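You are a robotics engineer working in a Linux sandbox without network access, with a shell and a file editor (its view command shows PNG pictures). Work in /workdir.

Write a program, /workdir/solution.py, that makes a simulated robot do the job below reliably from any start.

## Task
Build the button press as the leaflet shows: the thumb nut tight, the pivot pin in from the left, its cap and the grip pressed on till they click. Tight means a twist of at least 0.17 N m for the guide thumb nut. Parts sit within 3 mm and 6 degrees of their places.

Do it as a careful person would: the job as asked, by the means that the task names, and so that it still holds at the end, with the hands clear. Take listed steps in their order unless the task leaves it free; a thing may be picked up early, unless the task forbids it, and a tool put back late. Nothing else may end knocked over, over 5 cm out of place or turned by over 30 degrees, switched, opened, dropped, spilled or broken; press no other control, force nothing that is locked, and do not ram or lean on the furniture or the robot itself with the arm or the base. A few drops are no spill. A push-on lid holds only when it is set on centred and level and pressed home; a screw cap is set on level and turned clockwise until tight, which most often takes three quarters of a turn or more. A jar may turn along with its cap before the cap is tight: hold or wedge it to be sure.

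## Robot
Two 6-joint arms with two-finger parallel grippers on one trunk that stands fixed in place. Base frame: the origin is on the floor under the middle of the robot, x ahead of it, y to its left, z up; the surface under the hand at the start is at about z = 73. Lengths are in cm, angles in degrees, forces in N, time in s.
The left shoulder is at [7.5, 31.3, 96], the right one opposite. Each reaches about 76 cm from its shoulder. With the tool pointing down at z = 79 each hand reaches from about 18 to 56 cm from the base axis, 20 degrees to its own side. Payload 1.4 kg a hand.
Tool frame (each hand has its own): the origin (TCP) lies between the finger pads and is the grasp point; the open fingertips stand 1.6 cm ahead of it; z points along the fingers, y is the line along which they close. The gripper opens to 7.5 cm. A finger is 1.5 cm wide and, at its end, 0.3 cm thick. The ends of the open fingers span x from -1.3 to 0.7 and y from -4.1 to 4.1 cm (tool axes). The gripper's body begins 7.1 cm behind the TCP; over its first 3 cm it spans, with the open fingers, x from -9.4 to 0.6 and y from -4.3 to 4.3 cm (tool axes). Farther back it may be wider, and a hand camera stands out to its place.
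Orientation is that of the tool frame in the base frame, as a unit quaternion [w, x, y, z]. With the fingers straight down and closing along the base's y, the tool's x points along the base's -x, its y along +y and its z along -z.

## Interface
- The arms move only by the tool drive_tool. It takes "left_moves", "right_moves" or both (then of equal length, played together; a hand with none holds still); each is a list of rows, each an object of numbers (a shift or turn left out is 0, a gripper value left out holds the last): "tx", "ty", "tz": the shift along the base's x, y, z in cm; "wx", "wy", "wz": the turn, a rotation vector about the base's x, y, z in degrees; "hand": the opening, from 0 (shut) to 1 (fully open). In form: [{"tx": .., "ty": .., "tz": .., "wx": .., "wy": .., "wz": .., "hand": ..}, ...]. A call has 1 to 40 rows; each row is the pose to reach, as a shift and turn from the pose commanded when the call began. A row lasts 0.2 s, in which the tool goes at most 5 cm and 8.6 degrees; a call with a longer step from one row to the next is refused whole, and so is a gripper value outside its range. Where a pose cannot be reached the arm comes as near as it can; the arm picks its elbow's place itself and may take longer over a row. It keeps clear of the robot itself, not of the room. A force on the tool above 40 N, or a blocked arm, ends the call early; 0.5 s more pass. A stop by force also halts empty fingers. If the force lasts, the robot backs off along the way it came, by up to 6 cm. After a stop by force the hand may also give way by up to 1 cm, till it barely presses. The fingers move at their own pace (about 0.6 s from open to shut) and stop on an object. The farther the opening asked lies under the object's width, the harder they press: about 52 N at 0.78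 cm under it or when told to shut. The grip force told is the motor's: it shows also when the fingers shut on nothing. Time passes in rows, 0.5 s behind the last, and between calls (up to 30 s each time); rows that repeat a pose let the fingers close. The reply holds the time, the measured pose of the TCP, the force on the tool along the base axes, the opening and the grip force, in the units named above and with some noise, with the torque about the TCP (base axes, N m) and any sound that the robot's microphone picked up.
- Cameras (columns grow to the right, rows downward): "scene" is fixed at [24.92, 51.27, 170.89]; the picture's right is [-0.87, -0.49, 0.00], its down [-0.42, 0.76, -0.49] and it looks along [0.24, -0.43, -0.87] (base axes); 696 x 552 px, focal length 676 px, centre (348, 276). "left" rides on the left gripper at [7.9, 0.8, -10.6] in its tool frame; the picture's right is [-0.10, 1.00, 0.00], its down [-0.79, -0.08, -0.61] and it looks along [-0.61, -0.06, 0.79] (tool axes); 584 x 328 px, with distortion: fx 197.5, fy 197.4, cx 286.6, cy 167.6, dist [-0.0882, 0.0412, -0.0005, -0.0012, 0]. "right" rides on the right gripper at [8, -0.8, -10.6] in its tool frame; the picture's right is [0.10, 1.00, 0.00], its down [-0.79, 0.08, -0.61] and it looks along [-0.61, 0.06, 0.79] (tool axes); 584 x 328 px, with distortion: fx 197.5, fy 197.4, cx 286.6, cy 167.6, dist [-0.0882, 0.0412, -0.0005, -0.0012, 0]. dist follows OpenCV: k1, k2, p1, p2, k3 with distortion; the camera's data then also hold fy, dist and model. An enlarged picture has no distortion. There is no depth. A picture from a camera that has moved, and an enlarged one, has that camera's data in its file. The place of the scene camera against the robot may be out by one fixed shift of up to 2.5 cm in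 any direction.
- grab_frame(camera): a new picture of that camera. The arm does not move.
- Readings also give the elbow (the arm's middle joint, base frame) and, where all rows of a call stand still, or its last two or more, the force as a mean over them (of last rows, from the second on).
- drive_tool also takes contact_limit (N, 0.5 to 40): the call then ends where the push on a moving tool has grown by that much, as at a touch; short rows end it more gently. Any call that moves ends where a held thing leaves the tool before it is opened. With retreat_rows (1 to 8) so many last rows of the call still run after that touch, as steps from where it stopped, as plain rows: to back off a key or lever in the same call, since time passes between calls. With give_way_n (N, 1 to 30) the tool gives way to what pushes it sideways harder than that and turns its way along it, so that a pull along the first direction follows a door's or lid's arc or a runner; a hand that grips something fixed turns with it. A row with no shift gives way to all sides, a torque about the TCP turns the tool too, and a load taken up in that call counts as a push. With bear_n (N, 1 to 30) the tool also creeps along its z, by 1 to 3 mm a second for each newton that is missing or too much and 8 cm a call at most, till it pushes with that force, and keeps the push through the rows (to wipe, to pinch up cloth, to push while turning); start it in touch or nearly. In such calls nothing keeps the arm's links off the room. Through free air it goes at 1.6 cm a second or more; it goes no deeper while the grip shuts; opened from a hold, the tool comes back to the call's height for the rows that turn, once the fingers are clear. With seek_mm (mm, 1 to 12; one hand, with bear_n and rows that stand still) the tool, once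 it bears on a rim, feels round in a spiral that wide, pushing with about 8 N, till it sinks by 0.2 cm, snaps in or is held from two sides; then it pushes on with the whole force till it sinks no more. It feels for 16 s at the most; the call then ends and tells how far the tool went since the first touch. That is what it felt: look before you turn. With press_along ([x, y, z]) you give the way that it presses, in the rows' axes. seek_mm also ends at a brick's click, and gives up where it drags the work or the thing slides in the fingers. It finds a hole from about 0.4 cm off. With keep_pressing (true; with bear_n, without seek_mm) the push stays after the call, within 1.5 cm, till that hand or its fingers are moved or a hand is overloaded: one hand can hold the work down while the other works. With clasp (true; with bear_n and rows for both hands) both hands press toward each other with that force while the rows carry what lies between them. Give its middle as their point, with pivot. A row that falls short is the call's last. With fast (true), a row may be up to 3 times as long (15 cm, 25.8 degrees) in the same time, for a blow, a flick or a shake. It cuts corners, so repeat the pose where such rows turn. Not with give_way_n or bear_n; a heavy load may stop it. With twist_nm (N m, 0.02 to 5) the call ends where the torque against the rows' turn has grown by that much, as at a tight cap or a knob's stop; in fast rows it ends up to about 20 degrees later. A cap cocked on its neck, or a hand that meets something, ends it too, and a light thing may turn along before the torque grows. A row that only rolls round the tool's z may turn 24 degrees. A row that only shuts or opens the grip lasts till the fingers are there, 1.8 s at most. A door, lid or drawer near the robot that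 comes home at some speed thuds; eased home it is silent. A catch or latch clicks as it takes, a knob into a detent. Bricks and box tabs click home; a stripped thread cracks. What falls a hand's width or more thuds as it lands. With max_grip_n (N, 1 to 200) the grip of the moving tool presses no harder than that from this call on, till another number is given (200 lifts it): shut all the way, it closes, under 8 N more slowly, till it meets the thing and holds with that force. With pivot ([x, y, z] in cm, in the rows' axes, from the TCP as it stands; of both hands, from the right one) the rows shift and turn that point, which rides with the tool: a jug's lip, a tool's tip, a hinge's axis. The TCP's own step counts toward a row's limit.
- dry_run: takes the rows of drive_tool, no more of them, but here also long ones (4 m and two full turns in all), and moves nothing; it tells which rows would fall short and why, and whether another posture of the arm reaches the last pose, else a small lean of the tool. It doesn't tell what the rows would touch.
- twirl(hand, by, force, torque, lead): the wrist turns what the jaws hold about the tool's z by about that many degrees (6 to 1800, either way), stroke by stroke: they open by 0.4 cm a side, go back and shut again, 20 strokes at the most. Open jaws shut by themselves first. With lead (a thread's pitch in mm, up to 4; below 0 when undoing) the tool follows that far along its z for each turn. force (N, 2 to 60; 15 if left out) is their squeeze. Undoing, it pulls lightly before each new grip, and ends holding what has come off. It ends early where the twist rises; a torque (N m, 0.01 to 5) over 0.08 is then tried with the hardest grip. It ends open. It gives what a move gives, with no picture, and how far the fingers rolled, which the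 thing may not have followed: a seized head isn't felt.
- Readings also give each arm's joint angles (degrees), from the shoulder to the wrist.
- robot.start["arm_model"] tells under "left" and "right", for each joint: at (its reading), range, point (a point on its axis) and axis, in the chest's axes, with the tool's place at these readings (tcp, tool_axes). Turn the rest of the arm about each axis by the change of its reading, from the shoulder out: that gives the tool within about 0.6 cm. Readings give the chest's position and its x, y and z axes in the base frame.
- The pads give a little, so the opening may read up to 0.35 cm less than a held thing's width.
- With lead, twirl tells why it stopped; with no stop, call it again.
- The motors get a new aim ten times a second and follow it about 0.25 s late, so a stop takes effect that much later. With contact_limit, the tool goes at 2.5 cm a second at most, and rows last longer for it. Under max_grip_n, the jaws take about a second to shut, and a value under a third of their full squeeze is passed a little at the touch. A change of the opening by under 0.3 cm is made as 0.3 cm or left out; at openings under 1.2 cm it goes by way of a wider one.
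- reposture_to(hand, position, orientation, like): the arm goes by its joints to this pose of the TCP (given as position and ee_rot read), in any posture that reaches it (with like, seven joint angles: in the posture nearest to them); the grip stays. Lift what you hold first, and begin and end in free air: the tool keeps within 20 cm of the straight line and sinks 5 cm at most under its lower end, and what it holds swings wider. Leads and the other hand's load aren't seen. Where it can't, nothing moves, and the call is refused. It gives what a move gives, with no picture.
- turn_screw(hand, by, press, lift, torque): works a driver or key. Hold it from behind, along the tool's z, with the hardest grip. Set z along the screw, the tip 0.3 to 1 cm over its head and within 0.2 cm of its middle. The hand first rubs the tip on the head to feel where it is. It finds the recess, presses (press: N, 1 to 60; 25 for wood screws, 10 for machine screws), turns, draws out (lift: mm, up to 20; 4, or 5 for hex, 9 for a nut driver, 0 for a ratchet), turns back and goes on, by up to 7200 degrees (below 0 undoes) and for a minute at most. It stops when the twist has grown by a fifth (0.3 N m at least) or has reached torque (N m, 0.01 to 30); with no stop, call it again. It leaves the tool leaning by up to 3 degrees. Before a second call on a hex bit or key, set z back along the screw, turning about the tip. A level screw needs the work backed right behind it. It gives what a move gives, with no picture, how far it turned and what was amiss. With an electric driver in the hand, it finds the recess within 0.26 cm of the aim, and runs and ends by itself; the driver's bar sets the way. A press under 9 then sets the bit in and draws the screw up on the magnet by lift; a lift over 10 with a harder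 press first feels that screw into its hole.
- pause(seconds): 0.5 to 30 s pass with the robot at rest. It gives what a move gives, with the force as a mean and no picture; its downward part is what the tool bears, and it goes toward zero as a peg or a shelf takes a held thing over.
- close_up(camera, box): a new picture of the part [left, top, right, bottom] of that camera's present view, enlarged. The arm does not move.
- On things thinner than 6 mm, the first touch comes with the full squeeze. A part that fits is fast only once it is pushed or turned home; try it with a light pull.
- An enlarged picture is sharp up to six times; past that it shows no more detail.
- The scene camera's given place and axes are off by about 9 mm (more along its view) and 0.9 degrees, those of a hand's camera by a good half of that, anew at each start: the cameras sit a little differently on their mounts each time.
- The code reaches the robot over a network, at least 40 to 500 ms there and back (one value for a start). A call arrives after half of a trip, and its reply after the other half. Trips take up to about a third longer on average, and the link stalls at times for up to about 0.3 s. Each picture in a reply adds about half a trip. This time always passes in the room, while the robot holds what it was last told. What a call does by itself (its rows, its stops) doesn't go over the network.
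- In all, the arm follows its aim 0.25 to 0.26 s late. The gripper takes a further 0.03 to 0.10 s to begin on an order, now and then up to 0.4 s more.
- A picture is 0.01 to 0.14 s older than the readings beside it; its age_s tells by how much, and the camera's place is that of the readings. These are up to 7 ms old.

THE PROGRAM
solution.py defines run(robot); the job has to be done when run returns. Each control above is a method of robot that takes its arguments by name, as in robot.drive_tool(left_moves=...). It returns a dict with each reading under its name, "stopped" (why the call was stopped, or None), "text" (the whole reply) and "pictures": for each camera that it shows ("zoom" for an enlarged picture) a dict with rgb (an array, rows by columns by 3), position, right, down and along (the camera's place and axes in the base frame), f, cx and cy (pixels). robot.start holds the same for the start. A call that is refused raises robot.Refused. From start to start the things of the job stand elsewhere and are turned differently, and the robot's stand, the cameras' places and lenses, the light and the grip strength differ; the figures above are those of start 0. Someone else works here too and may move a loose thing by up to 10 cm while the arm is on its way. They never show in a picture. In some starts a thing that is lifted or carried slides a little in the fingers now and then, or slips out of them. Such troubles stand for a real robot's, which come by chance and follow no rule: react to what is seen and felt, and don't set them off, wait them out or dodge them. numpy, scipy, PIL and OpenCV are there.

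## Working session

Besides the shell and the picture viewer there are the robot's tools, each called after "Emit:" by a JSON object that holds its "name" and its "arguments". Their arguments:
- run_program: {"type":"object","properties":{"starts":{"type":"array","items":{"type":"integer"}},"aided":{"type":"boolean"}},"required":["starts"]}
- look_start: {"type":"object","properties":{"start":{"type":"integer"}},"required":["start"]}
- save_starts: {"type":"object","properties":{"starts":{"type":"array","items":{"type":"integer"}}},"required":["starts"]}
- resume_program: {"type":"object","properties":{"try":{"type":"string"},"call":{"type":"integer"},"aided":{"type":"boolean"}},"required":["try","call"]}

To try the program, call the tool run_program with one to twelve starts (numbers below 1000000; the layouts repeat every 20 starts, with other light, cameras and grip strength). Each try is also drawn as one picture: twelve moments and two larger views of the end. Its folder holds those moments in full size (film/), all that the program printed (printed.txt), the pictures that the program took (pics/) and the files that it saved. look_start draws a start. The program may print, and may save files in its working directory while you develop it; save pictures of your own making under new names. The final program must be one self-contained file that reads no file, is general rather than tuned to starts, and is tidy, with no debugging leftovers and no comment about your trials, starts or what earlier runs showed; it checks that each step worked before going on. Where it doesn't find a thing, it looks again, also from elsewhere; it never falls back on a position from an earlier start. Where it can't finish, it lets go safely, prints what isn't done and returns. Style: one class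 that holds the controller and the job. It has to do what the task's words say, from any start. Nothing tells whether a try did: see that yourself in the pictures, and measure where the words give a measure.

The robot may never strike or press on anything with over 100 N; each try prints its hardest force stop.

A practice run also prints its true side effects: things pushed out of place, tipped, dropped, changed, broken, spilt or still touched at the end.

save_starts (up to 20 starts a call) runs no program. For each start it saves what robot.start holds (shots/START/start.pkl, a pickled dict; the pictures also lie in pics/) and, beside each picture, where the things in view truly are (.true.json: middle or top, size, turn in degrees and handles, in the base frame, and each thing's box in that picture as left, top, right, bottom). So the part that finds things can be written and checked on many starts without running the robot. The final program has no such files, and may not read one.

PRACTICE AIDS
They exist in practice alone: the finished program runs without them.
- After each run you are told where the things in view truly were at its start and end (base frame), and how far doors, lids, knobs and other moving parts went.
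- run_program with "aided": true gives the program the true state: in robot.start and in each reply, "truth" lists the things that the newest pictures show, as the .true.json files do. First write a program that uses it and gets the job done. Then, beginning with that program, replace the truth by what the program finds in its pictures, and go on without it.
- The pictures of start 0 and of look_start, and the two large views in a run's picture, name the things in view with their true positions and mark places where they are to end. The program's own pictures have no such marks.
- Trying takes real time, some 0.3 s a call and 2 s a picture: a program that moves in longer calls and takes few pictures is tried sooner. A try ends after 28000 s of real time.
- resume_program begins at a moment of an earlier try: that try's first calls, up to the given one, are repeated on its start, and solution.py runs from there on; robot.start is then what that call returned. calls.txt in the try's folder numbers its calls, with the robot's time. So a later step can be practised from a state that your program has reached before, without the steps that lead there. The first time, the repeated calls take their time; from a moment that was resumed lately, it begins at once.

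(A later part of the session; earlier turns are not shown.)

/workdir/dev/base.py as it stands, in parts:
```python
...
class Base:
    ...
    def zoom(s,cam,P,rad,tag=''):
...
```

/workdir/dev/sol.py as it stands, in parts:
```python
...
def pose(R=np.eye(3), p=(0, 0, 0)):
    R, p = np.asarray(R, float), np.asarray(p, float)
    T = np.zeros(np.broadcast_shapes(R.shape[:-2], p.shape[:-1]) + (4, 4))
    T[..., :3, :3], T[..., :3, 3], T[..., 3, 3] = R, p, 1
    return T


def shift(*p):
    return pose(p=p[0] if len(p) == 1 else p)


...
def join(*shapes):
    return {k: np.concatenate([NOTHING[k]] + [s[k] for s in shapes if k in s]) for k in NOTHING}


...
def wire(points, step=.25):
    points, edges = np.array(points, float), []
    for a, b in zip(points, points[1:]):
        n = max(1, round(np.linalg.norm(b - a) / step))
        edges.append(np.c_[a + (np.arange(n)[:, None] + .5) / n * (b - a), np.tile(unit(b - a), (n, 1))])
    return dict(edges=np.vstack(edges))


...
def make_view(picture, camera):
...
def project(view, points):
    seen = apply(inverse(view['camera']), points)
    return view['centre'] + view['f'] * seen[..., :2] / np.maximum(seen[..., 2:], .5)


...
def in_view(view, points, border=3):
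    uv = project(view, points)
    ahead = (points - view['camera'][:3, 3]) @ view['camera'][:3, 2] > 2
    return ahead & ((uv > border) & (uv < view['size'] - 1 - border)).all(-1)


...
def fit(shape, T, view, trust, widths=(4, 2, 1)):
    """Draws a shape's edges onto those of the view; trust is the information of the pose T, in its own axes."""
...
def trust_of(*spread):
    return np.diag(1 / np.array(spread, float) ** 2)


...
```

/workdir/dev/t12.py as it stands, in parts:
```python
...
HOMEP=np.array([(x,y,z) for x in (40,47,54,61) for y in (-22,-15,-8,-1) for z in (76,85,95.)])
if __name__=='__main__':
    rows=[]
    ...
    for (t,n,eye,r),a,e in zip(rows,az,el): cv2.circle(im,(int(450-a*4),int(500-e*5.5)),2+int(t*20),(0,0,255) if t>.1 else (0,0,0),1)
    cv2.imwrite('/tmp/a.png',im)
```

View /workdir/runs/090_start596/film.png

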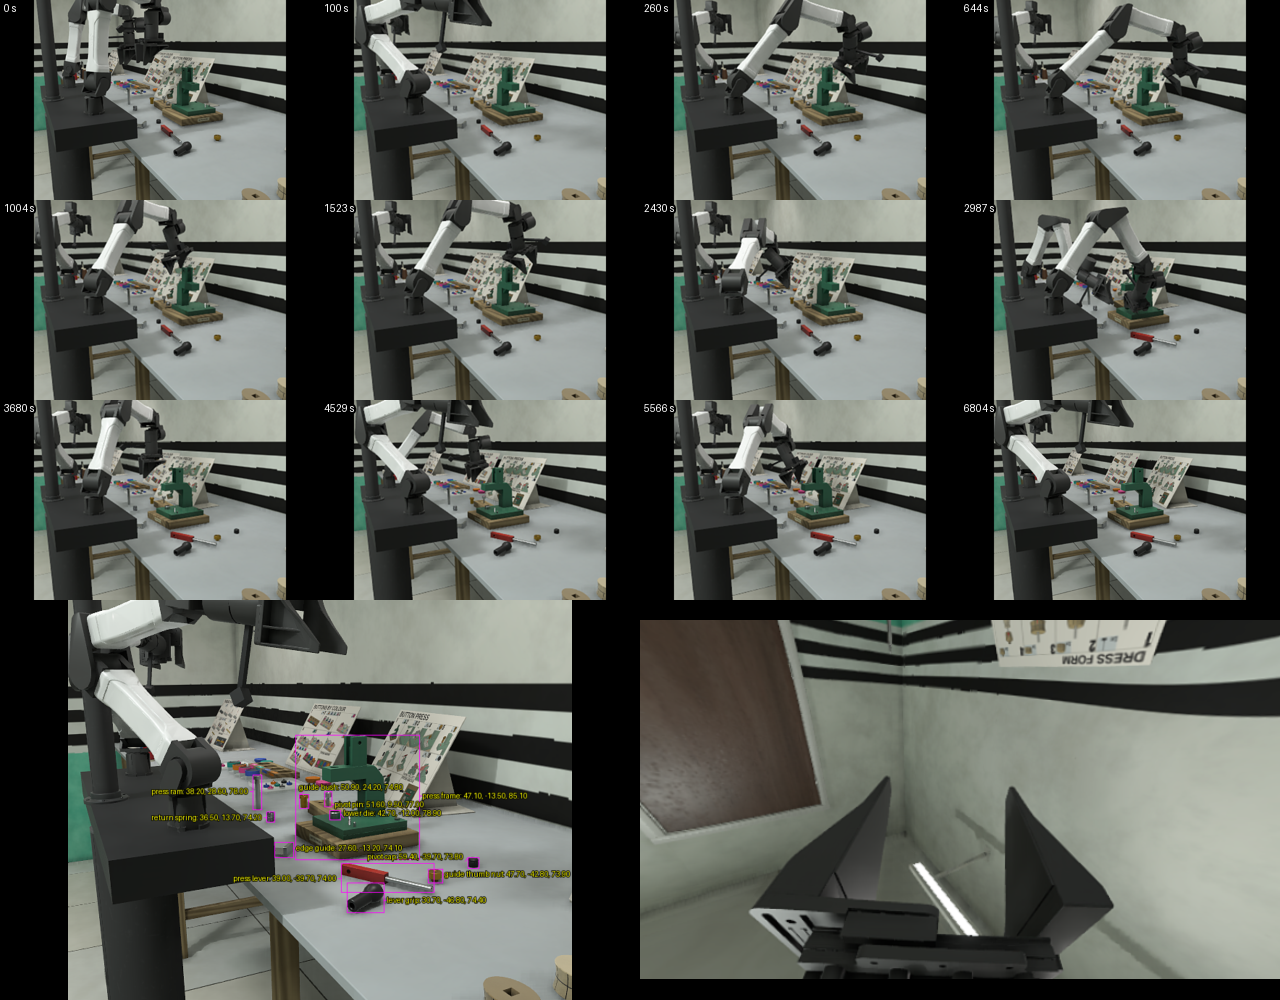

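View /workdir/runs/090_start489/film.png

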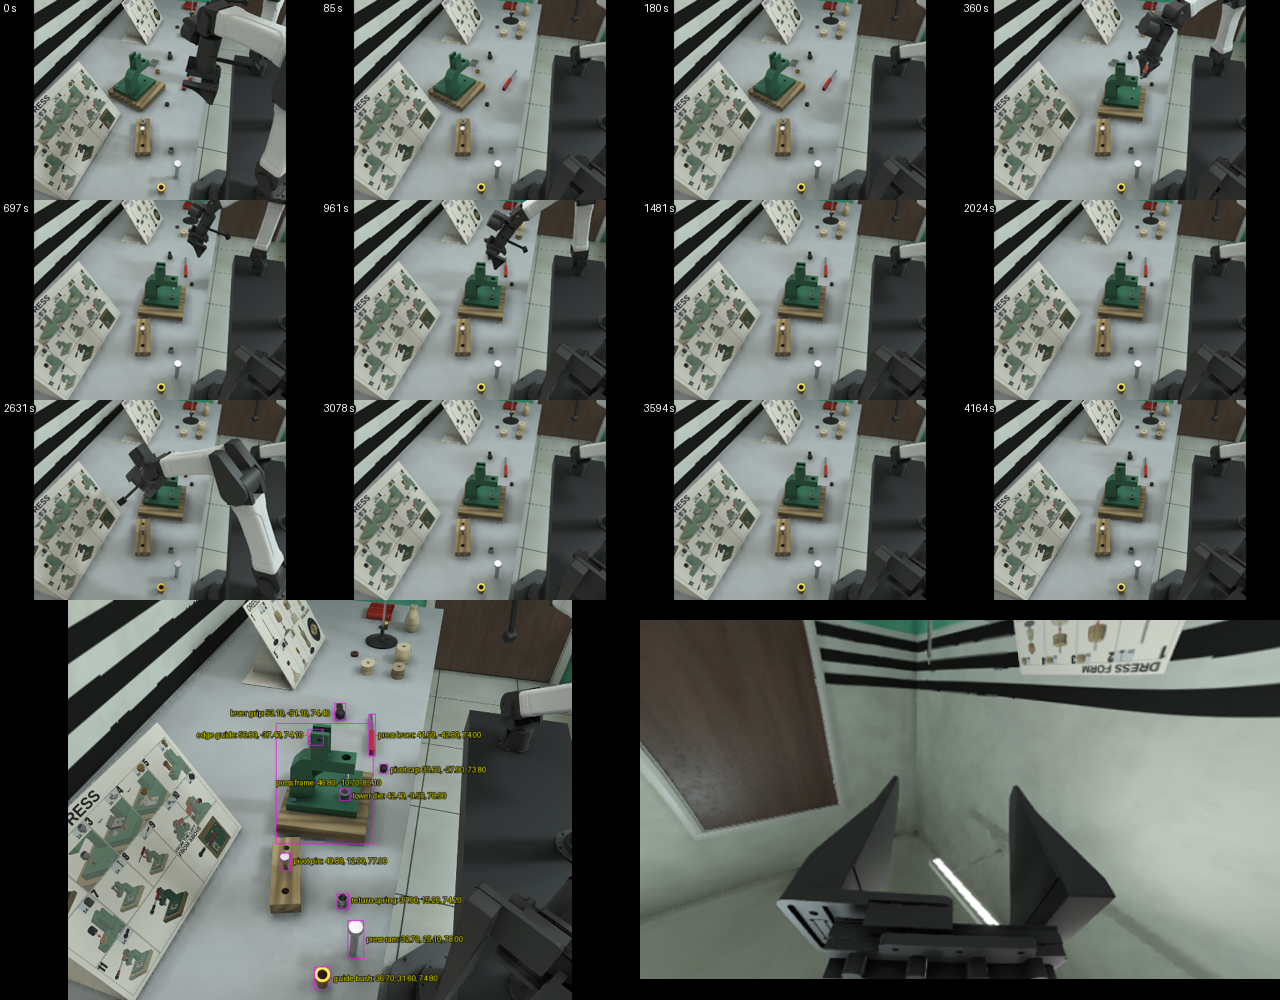

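```bash
cd /workdir; ls runs/090_start596/pics | head -12; cat runs/090_start596/pics/000_scene.json; ls runs/090_start489/pics | sed 's/.*_//' | sort | uniq -c; ls runs/090_start489/pics/*right.png | head -30;  grep -n "self.front" src/*; grep -n "def on_table" -A8 src/*; grep -n "WORK_AREA =" -A2 src/*; grep -n "def look\b" -A32 src/d_core.py; grep -n "def clutter" -A16 src/*; grep -n "def crowding" -A16 src/*; grep -n "def make_view" -A22 src/*; grep -n "def tints" -A16 src/*
```

```text
000_left.json
000_left.png
000_right.json
000_right.png
000_scene.json
000_scene.png
004_zoom.json
004_zoom.png
006_zoom.json
006_zoom.png
008_zoom.json
008_zoom.png
{"position": [-11.61, -121.63, 111.82], "right": [0.9025, -0.4308, 0.0], "down": [-0.0875, -0.1832, -0.9792], "along": [0.4218, 0.8837, -0.2031], "f": 758.3, "cx": 348.0, "cy": 276.0, "age_s": 0.073}      1 left.json
      1 left.png
      1 right.json
      1 right.png
      1 scene.json
      1 scene.png
   1211 zoom.json
   1211 zoom.png
runs/090_start489/pics/000_right.png
src/d_core.py:30:        self.frame_anchor, self.front = None, 0.
src/e_find.py:92:        self.front = max([18] + [line.pose[0, 3] for line in lines if line.score > .4])
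src/e_find.py:105:        likely = on_table(points, 0 if near is None else 6) & (depth < 7) & sharp & (points[:, 0] > self.front)
src/e_find.py:179:            if (worth > LIKELY and name not in chosen and not refuted and T[0, 3] > self.front
src/c_things.py:277:def on_table(points, margin=0):
src/c_things.py-278-    """Which points lie where the work may be."""
src/c_things.py-279-    return (np.abs(points[:, :2] - [53, -12]) < np.add([29, 54], margin)).all(1)
src/c_things.py-280-
src/c_things.py-281-
src/c_things.py-282-def scale_of(view):
src/c_things.py-283-    """About how many pixels a cm of the table takes in a view."""
src/c_things.py-284-    return view['f'] * max(-view['camera'][2, 2], .5) / (view['camera'][2, 3] - TABLE)
src/c_things.py-285-
src/c_things.py:5:WORK_AREA = np.array([(x, y, TABLE) for x in range(32, 75, 2) for y in range(-60, 43, 2)])
src/c_things.py-6-WOOD = (-9, 12.5), (-6, 14.5), (.38, 3.5)
src/c_things.py-7-PLATE = (-4.5, 10), (-3.5, 13), (3.5, 5.7)
198:    def look(self, name, point=None, radius=0.):
199-        """A view of that camera, enlarged so that it shows about radius cm around the point."""
200-        lens = self.lens[name]
201-        size = np.array(lens['rgb'].shape[1::-1])
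202-        middle = half = size / 2
203-        if point is not None:
204-            seen = apply(inverse(self.camera(name)), point)
205-            seen[2] = max(seen[2], 3.)
206-            ray = seen[:2] / seen[2]
207-            k1, k2 = lens.get('dist', (0, 0))[:2]
208-            squared = min(ray @ ray, 2.)
209-            half = size / 2 * np.clip(2 * lens['f'] * radius / seen[2] / size[1], 1 / 6, 1)
210-            middle = [lens['cx'], lens['cy']] + lens['f'] * ray * (1 + k1 * squared + k2 * squared ** 2)
211-            middle = np.clip(middle, half, size - half)
212-        box = [int(round(edge)) for edge in np.r_[middle - half, middle + half]]
213-        picture = self.note(self.robot.close_up(camera=name, box=box))['pictures']['zoom']
214-        if name in SIDE:
215-            self.note_pose(name, self.told_camera(picture) @ inverse(self.mounts[name]))
216-        view = dict(make_view(picture, self.camera(name)), name=name)
217-        if point is None:
218-            table = WORK_AREA[in_view(view, WORK_AREA)]
219-            table = table[~hidden(table, view['camera'][:3, 3], self.cover(name)['solids'], 1.)]
220-            if len(table) > 100:
221-                self.white[name] = np.median(view['rgb'][tuple(project(view, table).astype(int).T[::-1])], 0)
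222-        return dict(view, white=self.white[name])
223-
224-    def cover(self, camera, without=()):
225-        """What may hide things from a camera."""
226-        hands = [] if 'arms' in without else SIDE
227-        shapes = [moved(self.tool(hand), finger_shape(self.gap[hand])) for hand in hands]
228-        shapes += [shadow_of(self.arm_boxes(hand, shy=0)[1:]) for hand in hands if hand != camera]
229-        known = [*self.seated, *self.loose, *(name for name, _ in self.held.values())]
230-        shapes += [moved(self.place_of(name), PARTS[name].shape) for name in known if name not in without]
src/b_vision.py:301:def clutter(view, pixels):
src/b_vision.py-302-    """Strength of the edges that run in more than one direction within that many pixels."""
src/b_vision.py-303-    xx, xy, yy = np.moveaxis(view['tensor'], -1, 0)
src/b_vision.py-304-    weight = strength(view, np.sqrt(xx + yy) / 1.5) ** 2 / (xx + yy + 1e-12)
src/b_vision.py-305-    xx, xy, yy = (cv2.GaussianBlur(product * weight, (0, 0), pixels) for product in (xx, xy, yy))
src/b_vision.py-306-    return (xx + yy) / 2 - np.hypot((xx - yy) / 2, xy)
src/b_vision.py-307-
src/b_vision.py-308-
src/b_vision.py-309-def crowding(view, points, level):
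src/b_vision.py-310-    """The share of sharp edges on the table that a view shows around some points, where nothing known lies."""
src/b_vision.py-311-    cm = view['f'] / np.linalg.norm(points.mean(0) - view['camera'][:3, 3])
src/b_vision.py-312-    inside = cv2.fillConvexPoly(np.ones(view['size'][::-1], np.uint8), cv2.convexHull(np.int32(project(view, points))), 0)
src/b_vision.py-313-    around = np.argwhere(np.abs(cv2.distanceTransform(inside, cv2.DIST_L2, 3) / cm - 1.7) < 1.2)
src/b_vision.py-314-    around = around[::len(around) // 1500 + 1]
src/b_vision.py-315-    around = around[~hidden(on_level(view, around[:, ::-1], level + .1), view['camera'][:3, 3], view['cover']['solids'], .5)]
src/b_vision.py-316-    return (np.sqrt(view['tensor'][tuple(around.T)][:, ::2].sum(1)) > max(5 * view['grain'], .03)).sum() / (len(around) + 50)
src/b_vision.py-317-
src/b_vision.py:309:def crowding(view, points, level):
src/b_vision.py-310-    """The share of sharp edges on the table that a view shows around some points, where nothing known lies."""
src/b_vision.py-311-    cm = view['f'] / np.linalg.norm(points.mean(0) - view['camera'][:3, 3])
src/b_vision.py-312-    inside = cv2.fillConvexPoly(np.ones(view['size'][::-1], np.uint8), cv2.convexHull(np.int32(project(view, points))), 0)
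src/b_vision.py-313-    around = np.argwhere(np.abs(cv2.distanceTransform(inside, cv2.DIST_L2, 3) / cm - 1.7) < 1.2)
src/b_vision.py-314-    around = around[::len(around) // 1500 + 1]
src/b_vision.py-315-    around = around[~hidden(on_level(view, around[:, ::-1], level + .1), view['camera'][:3, 3], view['cover']['solids'], .5)]
src/b_vision.py-316-    return (np.sqrt(view['tensor'][tuple(around.T)][:, ::2].sum(1)) > max(5 * view['grain'], .03)).sum() / (len(around) + 50)
src/b_vision.py-317-
src/b_vision.py-318-
src/b_vision.py-319-def shared_edges(view, shape, T, other, place):
src/b_vision.py-320-    """The share of a shape's outline at T that runs along the outline of another shape."""
src/b_vision.py-321-    uv, normals = pixels_of(view, T, outline(shape, T, view))
src/b_vision.py-322-    others, across = pixels_of(view, place, outline(other, place, dict(view, cover=NOTHING)))
src/b_vision.py-323-    cm = view['f'] / np.linalg.norm(T[:3, 3] - view['camera'][:3, 3])
src/b_vision.py-324-    near = np.linalg.norm(uv[:, None] - others, axis=2) < .25 * cm
src/b_vision.py-325-    return (near & (np.abs(normals @ across.T) > .95)).any(1).sum() / max(len(uv), 1)
src/b_vision.py:143:def make_view(picture, camera):
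src/b_vision.py-144-    rgb = np.asarray(picture['rgb'])
src/b_vision.py-145-    image = cv2.GaussianBlur(np.log(rgb.astype(np.float32) + 25), (0, 0), 1.)
src/b_vision.py-146-    gx, gy = cv2.Sobel(image, -1, 1, 0, scale=1 / 8), cv2.Sobel(image, -1, 0, 1, scale=1 / 8)
src/b_vision.py-147-    total = np.ones((1, 3), np.float32)
src/b_vision.py-148-    tensor = cv2.merge([cv2.transform(product, total) for product in (gx * gx, gx * gy, gy * gy)])
src/b_vision.py-149-    grain = np.sqrt(np.percentile(tensor[::3, ::3, 0] + tensor[::3, ::3, 2], 40))
src/b_vision.py-150-    return dict(rgb=rgb, tensor=tensor, grain=max(.002, 1.5 * float(grain)), camera=camera, cover=NOTHING, maps={},
src/b_vision.py-151-                f=picture['f'], centre=np.array([picture['cx'], picture['cy']]) - .5, size=np.array(rgb.shape[1::-1]))
src/b_vision.py-152-
src/b_vision.py-153-
src/b_vision.py-154-def project(view, points):
src/b_vision.py-155-    seen = apply(inverse(view['camera']), points)
src/b_vision.py-156-    return view['centre'] + view['f'] * seen[..., :2] / np.maximum(seen[..., 2:], .5)
src/b_vision.py-157-
src/b_vision.py-158-
src/b_vision.py-159-def on_level(view, pixels, z):
src/b_vision.py-160-    """Where the rays through pixels meet the height z."""
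src/b_vision.py-161-    pixels = np.asarray(pixels, float)
src/b_vision.py-162-    rays = np.concatenate([(pixels - view['centre']) / view['f'], np.ones(pixels.shape[:-1] + (1,))], -1)
src/b_vision.py-163-    rays, eye = rays @ view['camera'][:3, :3].T, view['camera'][:3, 3]
src/b_vision.py-164-    return eye + rays * (z - eye[2]) / np.minimum(rays[..., 2:], -1e-3)
src/b_vision.py-165-
src/b_vision.py:284:def tints(rgb, white):
src/b_vision.py-285-    """Which pixels are green, yellow, red, black or grey, if white is the table's colour."""
src/b_vision.py-286-    r, g, b = np.moveaxis((np.float32(rgb) + 4) / (white + 4), -1, 0)
src/b_vision.py-287-    masks = dict(green=(g > 1.22 * r) & (g > 1.04 * b), yellow=(r > 1.25 * b) & (g > 1.12 * b) & (r > .95 * g),
src/b_vision.py-288-                 red=(r > 1.3 * g) & (g - b < .3 * (r - b)))
src/b_vision.py-289-    plain = ~(masks['green'] | masks['yellow'] | masks['red'])
src/b_vision.py-290-    return dict(masks, black=~masks['green'] & (r + g + b < 2.1) & (r - b < .15), grey=plain)
src/b_vision.py-291-
src/b_vision.py-292-
src/b_vision.py-293-def tint_share(view, points, tint):
src/b_vision.py-294-    """The share of the points at which the view shows that tint."""
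src/b_vision.py-295-    points = points[in_view(view, points)]
src/b_vision.py-296-    points = points[~hidden(points, view['camera'][:3, 3], view['cover']['solids'])]
src/b_vision.py-297-    columns, rows = project(view, points).round().astype(int).T
src/b_vision.py-298-    return tints(view['rgb'][rows, columns], view['white'])[tint].sum() / max(len(points), 1)
src/b_vision.py-299-
src/b_vision.py-300-
```

```bash
cd /workdir; cat dev/emu.py | head -80; grep -n "def __init__" -A32 src/d_core.py; grep -n "def level\b" -A5 src/d_core.py; grep -n "def camera" -A8 src/d_core.py;  grep -n "def cover" -A22 src/d_core.py; cat runs/090_start489/pics/1300_*.json; awk 'NR%60==0' runs/090_start489/calls.txt
```

```text
"""offline survey emulation from runs/037*"""
from off import *
class Emu:
    Refused=Exception
    def __init__(s,n):
        s.d=pickle.load(open(f'/workdir/runs/037_start{n}/survey.pkl','rb'));s.start=dict(pickle.load(open(f'/workdir/shots/{n%20}/start.pkl','rb')),pictures=s.d['lens']);s.k=0
    def close_up(s,camera,box):
        tiles=s.d['tiles'][s.k][2];p0=tiles[0][1];H,W=p0['rgb'].shape[:2]
        if list(box)==tiles[0][0]: return dict(text='',pictures=dict(zoom=p0))
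        L=s.d['lens'][camera];z=W/(box[2]-box[0]);m=(np.array([box[0]+box[2],box[1]+box[3]])/2-[L['cx'],L['cy']])/L['f'];r=m.copy();k1,k2=L.get('dist',(0,0))[:2]
        for _ in range(9): q=r@r;r=m/(1+k1*q+k2*q*q)
        f=L['f']*z;cx,cy=W/2-f*r[0],H/2-f*r[1];u,v=np.meshgrid((np.arange(W)+.5-cx)/f,(np.arange(H)+.5-cy)/f);out=np.zeros((H,W,3),np.uint8)
        for _,p in tiles:
            x,y=np.float32(u*p['f']+p['cx']-.5),np.float32(v*p['f']+p['cy']-.5);ok=(x>-.6)&(y>-.6)&(x<W-.4)&(y<H-.4)
            if ok.any(): out[ok]=cv2.remap(p['rgb'],x,y,cv2.INTER_LINEAR,borderMode=cv2.BORDER_REPLICATE)[ok]
        return dict(text='',pictures=dict(zoom=dict(p0,rgb=out,f=f,cx=cx,cy=cy)))
STARTS=[21,22,25,26,27,28,30,33,34,36,37,39]
def emu(n):
    r=Emu(n);s=PressBuilder(r);s.mounts=s.mounts
    def goto(k):
        r.k=k;cam,read,tiles=r.d['tiles'][k];s.read=dict(read);s.gap={h:7.5 for h in SIDE}
        if cam in SIDE: s.mounts[cam]=inverse(forward(cam,read[cam]))@s.told_camera(tiles[0][1])
        return cam
    s.goto=goto;goto(0);t=make(n%20);t.robot.truth.update(r.d['truth']);t.true_parts();s.true=t;return s
19:    def __init__(self, robot):
20-        self.robot = robot
21-        self.state, self.spread = 0 * FIRST_DOUBT, np.diag(FIRST_DOUBT ** 2)
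22-        self.read, self.gap, self.grip, self.heard = {}, {}, {}, ''
23-        self.flank = {hand: np.zeros(6) for hand in SIDE}
24-        self.note(robot.start)
25-        self.aim = {hand: forward(hand, q) for hand, q in self.read.items()}
26-        self.lag = {hand: USUAL_LAG.copy() for hand in SIDE}
27-        self.lens = robot.start['pictures']
28-        self.mounts = {hand: inverse(self.aim[hand]) @ self.told_camera(self.lens[hand]) for hand in SIDE}
29-        self.white = {name: np.median(lens['rgb'], (0, 1)) for name, lens in self.lens.items()}
30-        self.frame_anchor, self.front = None, 0.
31-        self.loose, self.last_seen = {}, {}
32-        self.seated, self.tried, self.fast, self.faint = {}, set(), set(), set()
33-        self.held, self.focus = {}, None
34-        self.fixtures, self.unsure, self.refuted = [], [], []
35-        self.failed = {hand: [] for hand in SIDE}
36-        self.parked = {hand: self.out_of_sight(hand) for hand in SIDE}
37-        self.random = np.random.default_rng(0)
38-
39-    # ------------------------------------------------------------ readings and estimates
40-
41-    def note(self, reply):
42-        """Takes in the readings of a reply."""
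43-        self.heard += ''.join(line for line in reply.get('text', '').splitlines() if line.startswith('heard'))
44-        for hand in SIDE:
45-            if hand + '_position' in reply:
46-                R = Rotation.from_quat(np.roll(reply[hand + '_ee_rot'], -1)).as_matrix()
47-                self.note_pose(hand, pose(R, reply[hand + '_position']))
48-                self.gap[hand], self.grip[hand] = reply[hand + '_finger_gap'], reply[hand + '_gripper_force']
49-        return reply
50-
51-    def note_pose(self, hand, T):
101:    def level(self):
102-        """The table's height."""
103-        return TABLE if self.frame_anchor is None else self.frame()[2, 3]
104-
105-    def unsettle_frame(self, cm, degrees, guess=None):
106-        """Allows for the frame having slid or turned on the table."""
92:    def camera(self, name, state=None):
93-        state = self.state if state is None else state
94-        if name == 'scene':
95-            return nudge(self.told_camera(self.lens[name]), state[..., BLOCKS[name]])
96-        return forward(name, self.joints(name, state)) @ self.mount(name, state)
97-
98-    def frame(self, state=None):
99-        return nudge(self.frame_anchor, (self.state if state is None else state)[..., BLOCKS['frame']])
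100-
224:    def cover(self, camera, without=()):
225-        """What may hide things from a camera."""
226-        hands = [] if 'arms' in without else SIDE
227-        shapes = [moved(self.tool(hand), finger_shape(self.gap[hand])) for hand in hands]
228-        shapes += [shadow_of(self.arm_boxes(hand, shy=0)[1:]) for hand in hands if hand != camera]
229-        known = [*self.seated, *self.loose, *(name for name, _ in self.held.values())]
230-        shapes += [moved(self.place_of(name), PARTS[name].shape) for name in known if name not in without]
231-        if 'frame' not in without and self.frame_anchor is not None:
232-            shapes.append(moved(self.frame(), FRAME_SHAPE))
233-        return join(*shapes)
234-
235:    def covered(self, view, *without):
236-        return dict(view, camera=self.camera(view['name']), cover=self.cover(view['name'], without))
237-
238-    def see_frame(self, view, reach=0., guess=None):
239-        """Corrects the estimates from the frame's edges in a view; reach is how far off they, or a guess, may be.
240-
241-        Only a wide view, searched 2 cm or more, is believed when it says that the frame has moved."""
242-        name, T, view = view['name'], self.frame() if guess is None else guess, self.covered(view, 'frame')
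243-        matches = [fit(FRAME_SHAPE, T, view, LOOSE, (7, 4, 2, 1)),
244-                   search(FRAME_SHAPE, [T], view, 1.2, trust_of(.5, .5, .5, .7, .7, .7), (0, 3, 14), cell=3, tries=2)]
245-        if reach or max(match.score for match in matches) < .4:
246-            eye = view['camera']
247-            rolled = [eye @ pose(turn(2, a), 2.3 * step * Z) @ inverse(eye) @ T
248-                      for a in (0, -2.5, 2.5, -5, 5) for step in np.arange(-(reach // 2), reach // 2 + 1)]
249-            matches.append(search(FRAME_SHAPE, rolled, view, max(reach, 1.2), LOOSE, (0, 3, 14), cell=3, tries=5))
250-        match = max(matches, key=lambda match: match.score - .006 * np.linalg.norm(between(T, match.pose)[3:]))
251-        if match.score < .36 or match.count < 60:
252-            return False
253-        measured = inverse(view['camera']) @ match.pose
254-        for _ in range(2):
255-            if self.learn(lambda state: inverse(self.camera(name, state)) @ self.frame(state), measured,
256-                          match.information, np.diag([.01, .01, .01, .03, .03, .03]) ** 2):
257-                return True
{"position": [29.97, 38.1, 104.52], "right": [0.2292, 0.9528, 0.199], "down": [0.723, -0.3035, 0.6206], "along": [0.6517, 0.0016, -0.7585], "f": 610.7, "cx": 706.9, "cy": 208.3, "age_s": 0.025}60 123.8 s close_up
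120 222.2 s close_up
180 307.5 s drive_tool
240 424.6 s close_up
300 563.0 s drive_tool
360 708.7 s close_up
420 887.1 s close_up
480 1079.7 s close_up
540 1277.3 s close_up
600 1437.8 s close_up
660 1646.1 s close_up
720 1842.6 s close_up
780 2006.8 s close_up
840 2190.4 s close_up
900 2396.3 s close_up
960 2607.3 s close_up
1020 2797.6 s close_up
1080 2991.5 s close_up
1140 3171.1 s close_up
1200 3360.9 s drive_tool
1260 3539.3 s close_up
1320 3747.8 s close_up
1380 3944.1 s close_up
```

```bash
cd /workdir/dev; cat > t21.py <<'E'
import numpy as np,glob,json,cv2,sys
from sol import *
from PIL import Image
def load(f):
    j=json.load(open(f));j['rgb']=np.array(Image.open(f[:-4]+'png').convert('RGB'));return j
def cam(j): return pose(np.array([j['right'],j['down'],j['along']]).T,j['position'])
if __name__=='__main__':
    # 596: the front edge
    j=load('../runs/090_start596/pics/000_scene.json');
    fs=sorted(glob.glob('../runs/090_start596/pics/*zoom.json'),key=lambda f:int(f.split('/')[-1].split('_')[0]))
    whole=[f for f in fs[:400] if abs(json.load(open(f))['f']-758.3)<1];print(whole[:5])
    v=make_view(load(whole[1]),cam(j));edge=join(wire([(0,-60,0),(0,45,0)],1.))
    for lev in (72,73,74):
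        print(lev,[(round(l.pose[0,3],1),round(l.score,2)) for l in [fit(edge,shift(x,0,lev),v,trust_of(1,.01,.01,.01,.01,1),(3,2,1)) for x in range(18,33)]])
    # 489: pictures of the hand cameras that show the guide
    fs=sorted(glob.glob('../runs/090_start489/pics/*zoom.json'),key=lambda f:int(f.split('/')[-1].split('_')[0]))
    s=json.load(open('../runs/090_start489/pics/000_scene.json'));G=np.array([[56.8,-37.4,74.1]]);out=[]
    for f in fs:
        n=int(f.split('/')[-1].split('_')[0]);j=json.load(open(f))
        if n<330 or np.linalg.norm(np.subtract(j['position'],s['position']))<1: continue
        vv=dict(camera=cam(j),f=j['f'],centre=np.array([j['cx'],j['cy']]),size=np.array([584,328]))
        if in_view(vv,G,10)[0]: out.append((n,round(j['f']),project(vv,G)[0].round().astype(int).tolist(),np.round(j['position']).astype(int).tolist()))
    print(len(out));[print(o) for o in out[:70]]
E
python t21.py | sed 's/np.float64//g'
```

```text
['../runs/090_start596/pics/004_zoom.json', '../runs/090_start596/pics/009_zoom.json', '../runs/090_start596/pics/045_zoom.json', '../runs/090_start596/pics/047_zoom.json', '../runs/090_start596/pics/048_zoom.json']
72 [((17.1), 0.24), ((20.4), 0.34), ((20.4), 0.34), ((21.9), 0.33), ((22.0), 0.33), ((22.1), 0.33), ((24.1), 0.01), ((24.8), 0.02), ((26.8), 0.03), ((27.0), 0.04), ((27.5), 0.02), ((28.8), 0.01), ((30.3), 0.01), ((30.7), 0.01), ((32.5), 0.02)]
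73 [((17.8), 0.04), ((19.6), 0.31), ((19.6), 0.31), ((21.2), 0.31), ((21.3), 0.31), ((22.2), 0.02), ((23.9), 0.02), ((25.9), 0.04), ((26.0), 0.04), ((26.5), 0.03), ((27.7), 0.01), ((29.3), 0.01), ((29.9), 0.0), ((31.5), 0.02), ((32.5), 0.07)]
74 [((18.8), 0.29), ((18.8), 0.29), ((20.4), 0.29), ((20.5), 0.29), ((22.5), 0.03), ((23.0), 0.03), ((24.9), 0.04), ((25.0), 0.04), ((25.5), 0.03), ((26.7), 0.01), ((28.3), 0.01), ((29.5), 0.01), ((30.4), 0.02), ((31.4), 0.06), ((31.6), 0.05)]
190
(415, 188, [269, 166], [24, -39, 96])
(442, 188, [75, 175], [25, -15, 101])
(460, 618, [139, 178], [25, -15, 101])
(462, 583, [203, 214], [25, -15, 101])
(463, 582, [204, 199], [25, -15, 101])
(464, 546, [189, 244], [25, -15, 101])
(466, 572, [200, 207], [25, -15, 101])
(495, 188, [171, 86], [33, -29, 94])
(523, 188, [183, 89], [22, 10, 103])
(524, 549, [30, 261], [22, 10, 103])
(525, 623, [125, 295], [22, 10, 103])
(526, 591, [38, 281], [22, 10, 103])
(527, 629, [96, 298], [22, 10, 103])
(528, 621, [72, 295], [22, 10, 104])
(529, 640, [185, 303], [22, 9, 104])
(534, 656, [105, 293], [22, 9, 104])
(535, 643, [72, 274], [22, 9, 104])
(536, 668, [168, 317], [22, 9, 104])
(539, 667, [236, 317], [23, 9, 104])
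(543, 698, [27, 208], [23, 9, 104])
(544, 732, [215, 312], [23, 9, 104])
(546, 771, [152, 223], [23, 9, 104])
(551, 188, [383, 216], [40, -64, 96])
(552, 515, [51, 21], [40, -64, 96])
(556, 391, [181, 159], [40, -64, 96])
(557, 344, [229, 294], [40, -64, 96])
(595, 188, [117, 102], [23, 3, 101])
(697, 188, [221, 173], [25, -40, 101])
(724, 526, [413, 223], [47, 15, 97])
(727, 188, [311, 91], [37, -25, 93])
(728, 460, [267, 219], [37, -25, 93])
(729, 446, [185, 215], [37, -25, 93])
(730, 528, [364, 169], [37, -25, 93])
(731, 332, [114, 159], [37, -25, 93])
(732, 517, [293, 177], [37, -25, 93])
(733, 552, [329, 156], [37, -25, 93])
(734, 374, [55, 178], [37, -25, 93])
(735, 343, [98, 164], [37, -25, 93])
(736, 327, [121, 156], [37, -25, 93])
(737, 353, [84, 168], [37, -25, 93])
(738, 327, [121, 156], [37, -25, 93])
(742, 188, [223, 206], [26, -21, 104])
(757, 803, [198, 200], [26, -21, 104])
(790, 188, [150, 132], [23, 8, 96])
(803, 663, [298, 312], [23, 8, 96])
(804, 611, [205, 313], [23, 8, 96])
(807, 568, [116, 317], [23, 8, 96])
(810, 590, [112, 301], [23, 8, 96])
(812, 557, [52, 309], [23, 8, 96])
(813, 750, [228, 249], [23, 8, 96])
(816, 188, [168, 106], [36, -34, 107])
(833, 671, [170, 96], [36, -34, 107])
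(834, 549, [326, 268], [36, -34, 107])
(835, 596, [294, 202], [36, -34, 107])
(836, 577, [335, 230], [36, -34, 107])
(841, 188, [193, 128], [25, -52, 92])
(845, 365, [282, 248], [25, -52, 92])
(847, 276, [270, 188], [25, -52, 92])
(849, 625, [312, 198], [25, -52, 92])
(850, 600, [372, 196], [25, -52, 92])
(852, 347, [341, 235], [25, -52, 92])
(854, 373, [201, 307], [30, -55, 89])
(856, 188, [175, 228], [25, 2, 103])
(894, 188, [242, 192], [25, -36, 101])
(907, 802, [167, 206], [25, -36, 101])
(910, 188, [389, 117], [39, -42, 103])
(911, 359, [224, 223], [39, -42, 103])
(912, 376, [207, 233], [39, -42, 103])
(913, 399, [186, 248], [39, -42, 103])
(914, 390, [195, 242], [39, -42, 103])
```

```bash
cd /workdir/dev; cat > /tmp/m.py <<'E'
import sys,cv2,numpy as np
run,cols=sys.argv[1],int(sys.argv[2]);ims=[]
for n in sys.argv[3:]:
    im=cv2.imread(f'/workdir/runs/{run}/pics/{int(n):03d}_zoom.png');im=cv2.resize(im,(584,328)) if im.shape[1]==584 else cv2.resize(im,(414,328));im=np.pad(im,((0,0),(0,584-im.shape[1]),(0,0)))
    cv2.putText(im,n,(5,20),0,.7,(0,255,255),2);ims.append(im)
while len(ims)%cols: ims.append(0*ims[0])
cv2.imwrite('/tmp/a.png',np.vstack([np.hstack(ims[i:i+cols]) for i in range(0,len(ims),cols)]))
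E
python /tmp/m.py 090_start489 3 415 495 727 730 732 833 835 845 849; cp /tmp/a.png /tmp/b.png
python - <<'E'
from t21 import *
fs=sorted(glob.glob('../runs/090_start596/pics/*zoom.json'),key=lambda f:int(f.split('/')[-1].split('_')[0]))
s=json.load(open('../runs/090_start596/pics/000_scene.json'));G=np.array([[30.7,-46.8,74.4]]);out=[]
for f in fs[:420]:
    n=int(f.split('/')[-1].split('_')[0]);j=json.load(open(f));sc=np.linalg.norm(np.subtract(j['position'],s['position']))<1
    size=np.array([696,552] if sc else [584,328]);vv=dict(camera=cam(j),f=j['f'],centre=np.array([j['cx'],j['cy']]),size=size)
    if in_view(vv,G,10)[0]: out.append((n,'S' if sc else 'H',round(j['f']),project(vv,G)[0].round().astype(int).tolist()))
print(out)
E
```

```text
[(4, 'S', 758, [397, 435]), (9, 'S', 758, [397, 435]), (36, 'H', 348, [312, 295]), (45, 'S', 758, [397, 435]), (47, 'S', 758, [397, 435]), (48, 'S', 758, [397, 435]), (49, 'S', 2275, [19, 442]), (57, 'S', 3245, [210, 420]), (60, 'S', 3349, [316, 456]), (173, 'H', 188, [81, 143]), (208, 'H', 188, [322, 63]), (209, 'H', 426, [22, 143]), (210, 'H', 547, [284, 131]), (212, 'H', 372, [79, 124]), (213, 'H', 490, [171, 160]), (214, 'H', 376, [74, 125]), (215, 'H', 524, [292, 154]), (216, 'H', 361, [94, 120]), (218, 'H', 407, [33, 135]), (219, 'H', 385, [63, 127]), (221, 'H', 448, [91, 149]), (226, 'H', 394, [49, 129]), (227, 'H', 434, [68, 143]), (231, 'S', 758, [397, 435]), (243, 'S', 3349, [316, 456]), (244, 'S', 3278, [209, 426]), (251, 'H', 188, [176, 221]), (360, 'H', 188, [106, 206]), (417, 'H', 188, [264, 288]), (465, 'S', 758, [397, 435]), (466, 'S', 2070, [399, 457]), (475, 'S', 758, [397, 435]), (477, 'S', 3278, [209, 426]), (479, 'S', 3349, [316, 456]), (505, 'H', 188, [187, 236]), (532, 'H', 188, [564, 168]), (533, 'H',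 375, [558, 149]), (534, 'H', 380, [556, 166])]
```

View /tmp/b.png

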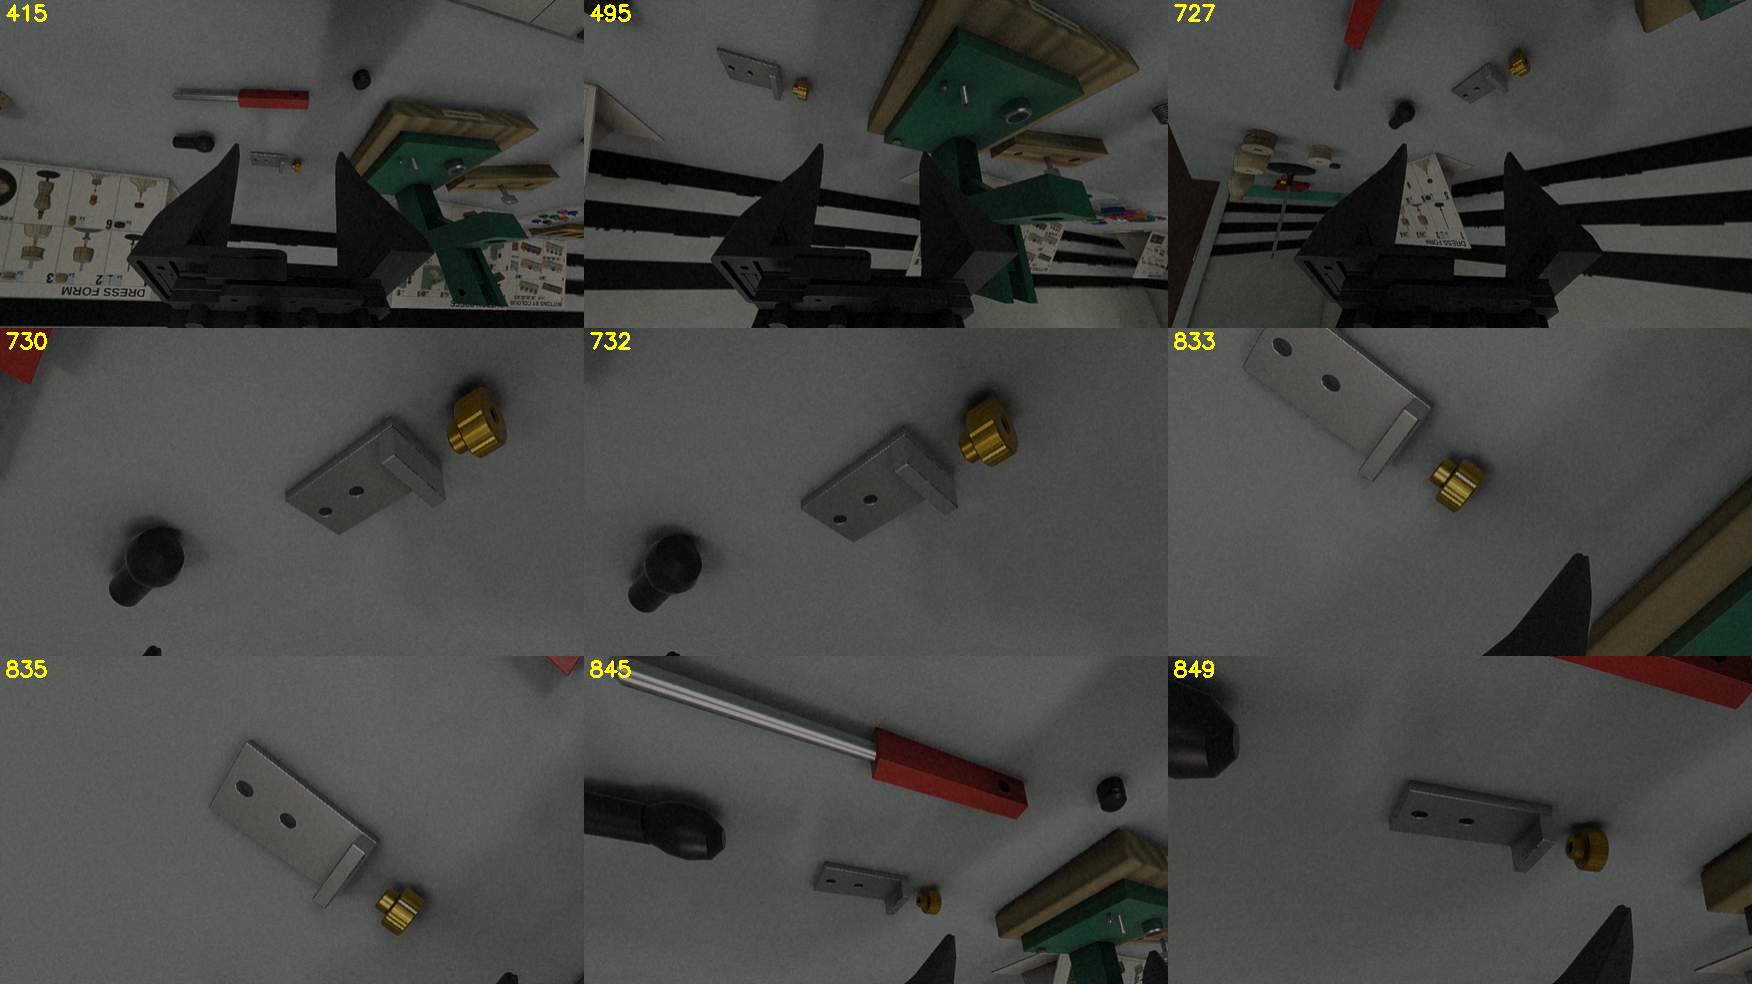

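```bash
cd /workdir/dev; python /tmp/m.py 090_start596 3 48 60 173 208 210 215 251 360 505; cp /tmp/a.png /tmp/b.png
python - <<'E'
from t21 import *
fs=sorted(glob.glob('../runs/090_start596/pics/*zoom.json'),key=lambda f:int(f.split('/')[-1].split('_')[0]))
s=json.load(open('../runs/090_start596/pics/000_scene.json'))
for G in ([30.7,-46.8,74.4],[27.6,-13.2,74.1]):
  out=[];G=np.array([G])
  for f in fs:
    n=int(f.split('/')[-1].split('_')[0]);j=json.load(open(f));sc=np.linalg.norm(np.subtract(j['position'],s['position']))<1
    size=np.array([696,552] if sc else [584,328]);vv=dict(camera=cam(j),f=j['f'],centre=np.array([j['cx'],j['cy']]),size=size)
    if j['f']>(800 if sc else 200) and np.abs(project(vv,G)[0]-size/2).max()<70: out.append(f"{n}{'S' if sc else 'H'}")
  print(' '.join(out))
E
cd ..; grep -n "def see_loose" -A22 src/*; grep -n "^LIKELY\|^SURE\|SURE,\|^BUSY\|^ALIKE" src/*; grep -n "def fetch" -A50 src/f_parts.py; grep -n "no way to turn" -B30 src/f_parts.py | head -80
```

```text
210H 215H 608H 1577H
162H 551H 1018H 1496H 1920H 2540H
src/f_parts.py:142:    def see_loose(self, name, T, view, reach, rises=(0,)):
src/f_parts.py-143-        """A loose part's pose as a view shows it within reach of T, or None."""
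src/f_parts.py-144-        middle, upright, view = middle_of(name), is_round(name, T), self.covered(view, name)
src/f_parts.py-145-        swings, trust = (0,) if upright or reach < 1 else (0, -8, 8), level_trust(T, 1, .01 if upright else 8)
src/f_parts.py-146-        guesses = [shift(0, 0, rise) @ swung(T, middle, a) for a in swings for rise in rises]
src/f_parts.py-147-        match = search(PARTS[name].shape, guesses, view, reach, trust, middle, True, tries=3 + len(guesses))
src/f_parts.py-148-        return match.pose if match.score > .7 or self.worth(name, match, view) > .33 else None
src/f_parts.py-149-
src/f_parts.py-150-    def see_held(self, hand, camera=None):
src/f_parts.py-151-        """Corrects the estimates from a view of the held part; tells whether it is seen, or None if it is out of sight."""
src/f_parts.py-152-        name, camera = self.held[hand][0], camera or hand
src/f_parts.py-153-        part, T = PARTS[name], self.load(hand)
src/f_parts.py-154-        ends = apply(T, [(0, 0, 0), np.array(part.hold) + Z])
src/f_parts.py-155-        view = self.covered(self.look(camera, ends.mean(0), 1.8 + np.linalg.norm(ends[1] - ends[0]) / 2), name)
src/f_parts.py-156-        shown = len(outline(part.shape, T, view))
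src/f_parts.py-157-        if shown < 35:
src/f_parts.py-158-            return None
src/f_parts.py-159-        pinch, closing, best = apply(T, np.array(part.hold) + .7 * Z), self.tool(hand)[:3, 1], None
src/f_parts.py-160-        for turns, cm, degrees, enough in (([0], .2, 2.5, .3), ([0, -7, 7, -15, 15, -25, 25], .5, 4, .4)):
src/f_parts.py-161-            trust = np.linalg.inv(self.slip(hand, cm, degrees) + np.diag([.1, .1, .1, .3, .3, .3]) ** 2)
src/f_parts.py-162-            guesses = pose(rotation(np.outer(turns, closing)), pinch) @ shift(-pinch) @ T
src/f_parts.py-163-            match = search(part.shape, guesses, view, 2.5 * cm, trust, part.hold, tries=3 + len(turns))
src/f_parts.py-164-            doubt = .08 + .005 * np.linalg.norm(between(T, match.pose)[3:])
src/c_things.py:130:LIKELY, SURE = .42, .62  # scores of a match
src/c_things.py:132:BUSY = .006  # clutter that bare table does not reach
src/c_things.py:133:ALIKE = 'nut', 'bush', 'spring', 'cap'  # small and round, so that one may be taken for another from afar
348:    def fetch(self, name):
349-        """Gets a part into a hand that can seat it; returns the hand and the seat, turned to suit the grasp."""
350-        if name in self.seated:
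351-            return self.retake(name)
352-        detour = DETOUR
353-        for _ in range(8):
354-            if name not in self.loose:
355-                self.survey()
356-            if self.overturned(name):
357-                self.tumble(name)
358-                continue
359-            _, hand, grasp, skew, place = self.plan(name, detour)
360-            if not self.take(hand, name, grasp, skew):
361-                self.failed[hand].append(self.tool(hand))
362-                self.survey()
363-                continue
364-            seat = self.fitting(hand, self.frame() @ PARTS[name].seat, True) if place is None else None
365-            if seat is not None:
366-                return hand, inverse(self.frame()) @ seat
367-            self.set_down(hand, place)
368-            detour *= 2
369-        raise Trouble(f'the {name} could not be taken')
370-
371-    def retake(self, name):
372-        """Draws a part that is amiss at its seat out again; returns the hand and the seat."""
373-        part, plans = PARTS[name], []
374-        for hand in SEATED_BY.get(name, SIDE):
375-            cost, grasps = self.options(hand, name, self.place_of(name), GRASPS[name], True)
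376-            cost += self.liking(name)
377-            plans.append((cost.min(), hand, self.seated[name] @ grasps[cost.argmin()]))
378-        cost, hand, grasp = min(plans, key=lambda plan: plan[0])
379-        if not np.isfinite(cost):
380-            raise Trouble(f'there is no way to take the {name} again')
381-        self.go_over(hand, grasp, part.width + 1.4, 2.5)
382-        self.close_on(hand, grasp, part.width, SQUEEZE.get(name, 200))
383-        self.note_load(hand, name, self.frame() @ self.seated.pop(name))
384-        if not self.withdraw(hand):
385-            raise Trouble(f'the {name} does not come out')
386-        return hand, part.seat
387-
388-    # ------------------------------------------------------------ bringing a part to its seat
389-
390-    def over_seat(self, hand, seat, height):
391-        """The tool pose that has the held part that high over a seat (given in the frame's axes)."""
392-        return self.work() @ seat @ shift(0, 0, height) @ inverse(self.in_hand(hand))
393-
394-    def off_seat(self, hand, seat):
395-        """The held part's shift and turn from a seat, in the seat's axes."""
396-        return between(self.work() @ seat, self.load(hand))
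397-
398-    def sight(self, hand, seat, height):
276-            away = nearest(places[:, :3, 3], [HANDY * [1, SIDE[hand], 1]])
277-            worth = np.minimum(spare, 15) + 2 * free - away / 2 - 99 * (spare < 4)
278-            for j in np.argsort(-worth)[:min(20, (spare > 4).sum())]:
279-                if self.room(hand, q[j], width, self.obstacles(hand, [name, 'arm']))[0] > -1:
280-                    return missing[i], places[j]
281-        return np.inf, None
282-
283-    def lay_down(self, hand):
284-        """Lets the held part settle on a free place from an attitude in which it will not stay."""
285-        name = self.held[hand][0]
286-        place = self.leaning_places(hand, name, inverse(self.in_hand(hand)))[1]
287-        if place is None:
288-            raise Trouble(f'there is no place to set the {name} down')
289-        self.put_on_table(hand, place)
290-        self.forget(name)
291-
292-    def overturned(self, name):
293-        return PARTS[name].spins and self.loose[name][2, 2] < .9
294-
295-    def tumble(self, name):
296-        """Takes a flat part that lies the wrong way up, and leans it over so far that it settles a better way."""
297-        legs = []
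298-        for hand, _, skew, cost, grasps in self.makeshifts(name):
299-            kinds = np.flatnonzero(cost < cost.min() + 2)
300-            for kind in {cost.argmin(), *(kinds[(self.loose[name] @ grasps[kinds])[:, 2, 0].argsort()[[0, -1]]])}:
301-                missing, place = self.leaning_places(hand, name, grasps[kind])
302-                legs.append(Leg(cost[kind] + missing / 20, hand, grasps[kind], skew, place))
303-        best = min(legs, key=lambda leg: leg.cost, default=NO_LEG)
304-        if not np.isfinite(best.cost):
305-            self.shove(name)
306:            raise Trouble(f'there was no way to turn the {name} over')
```

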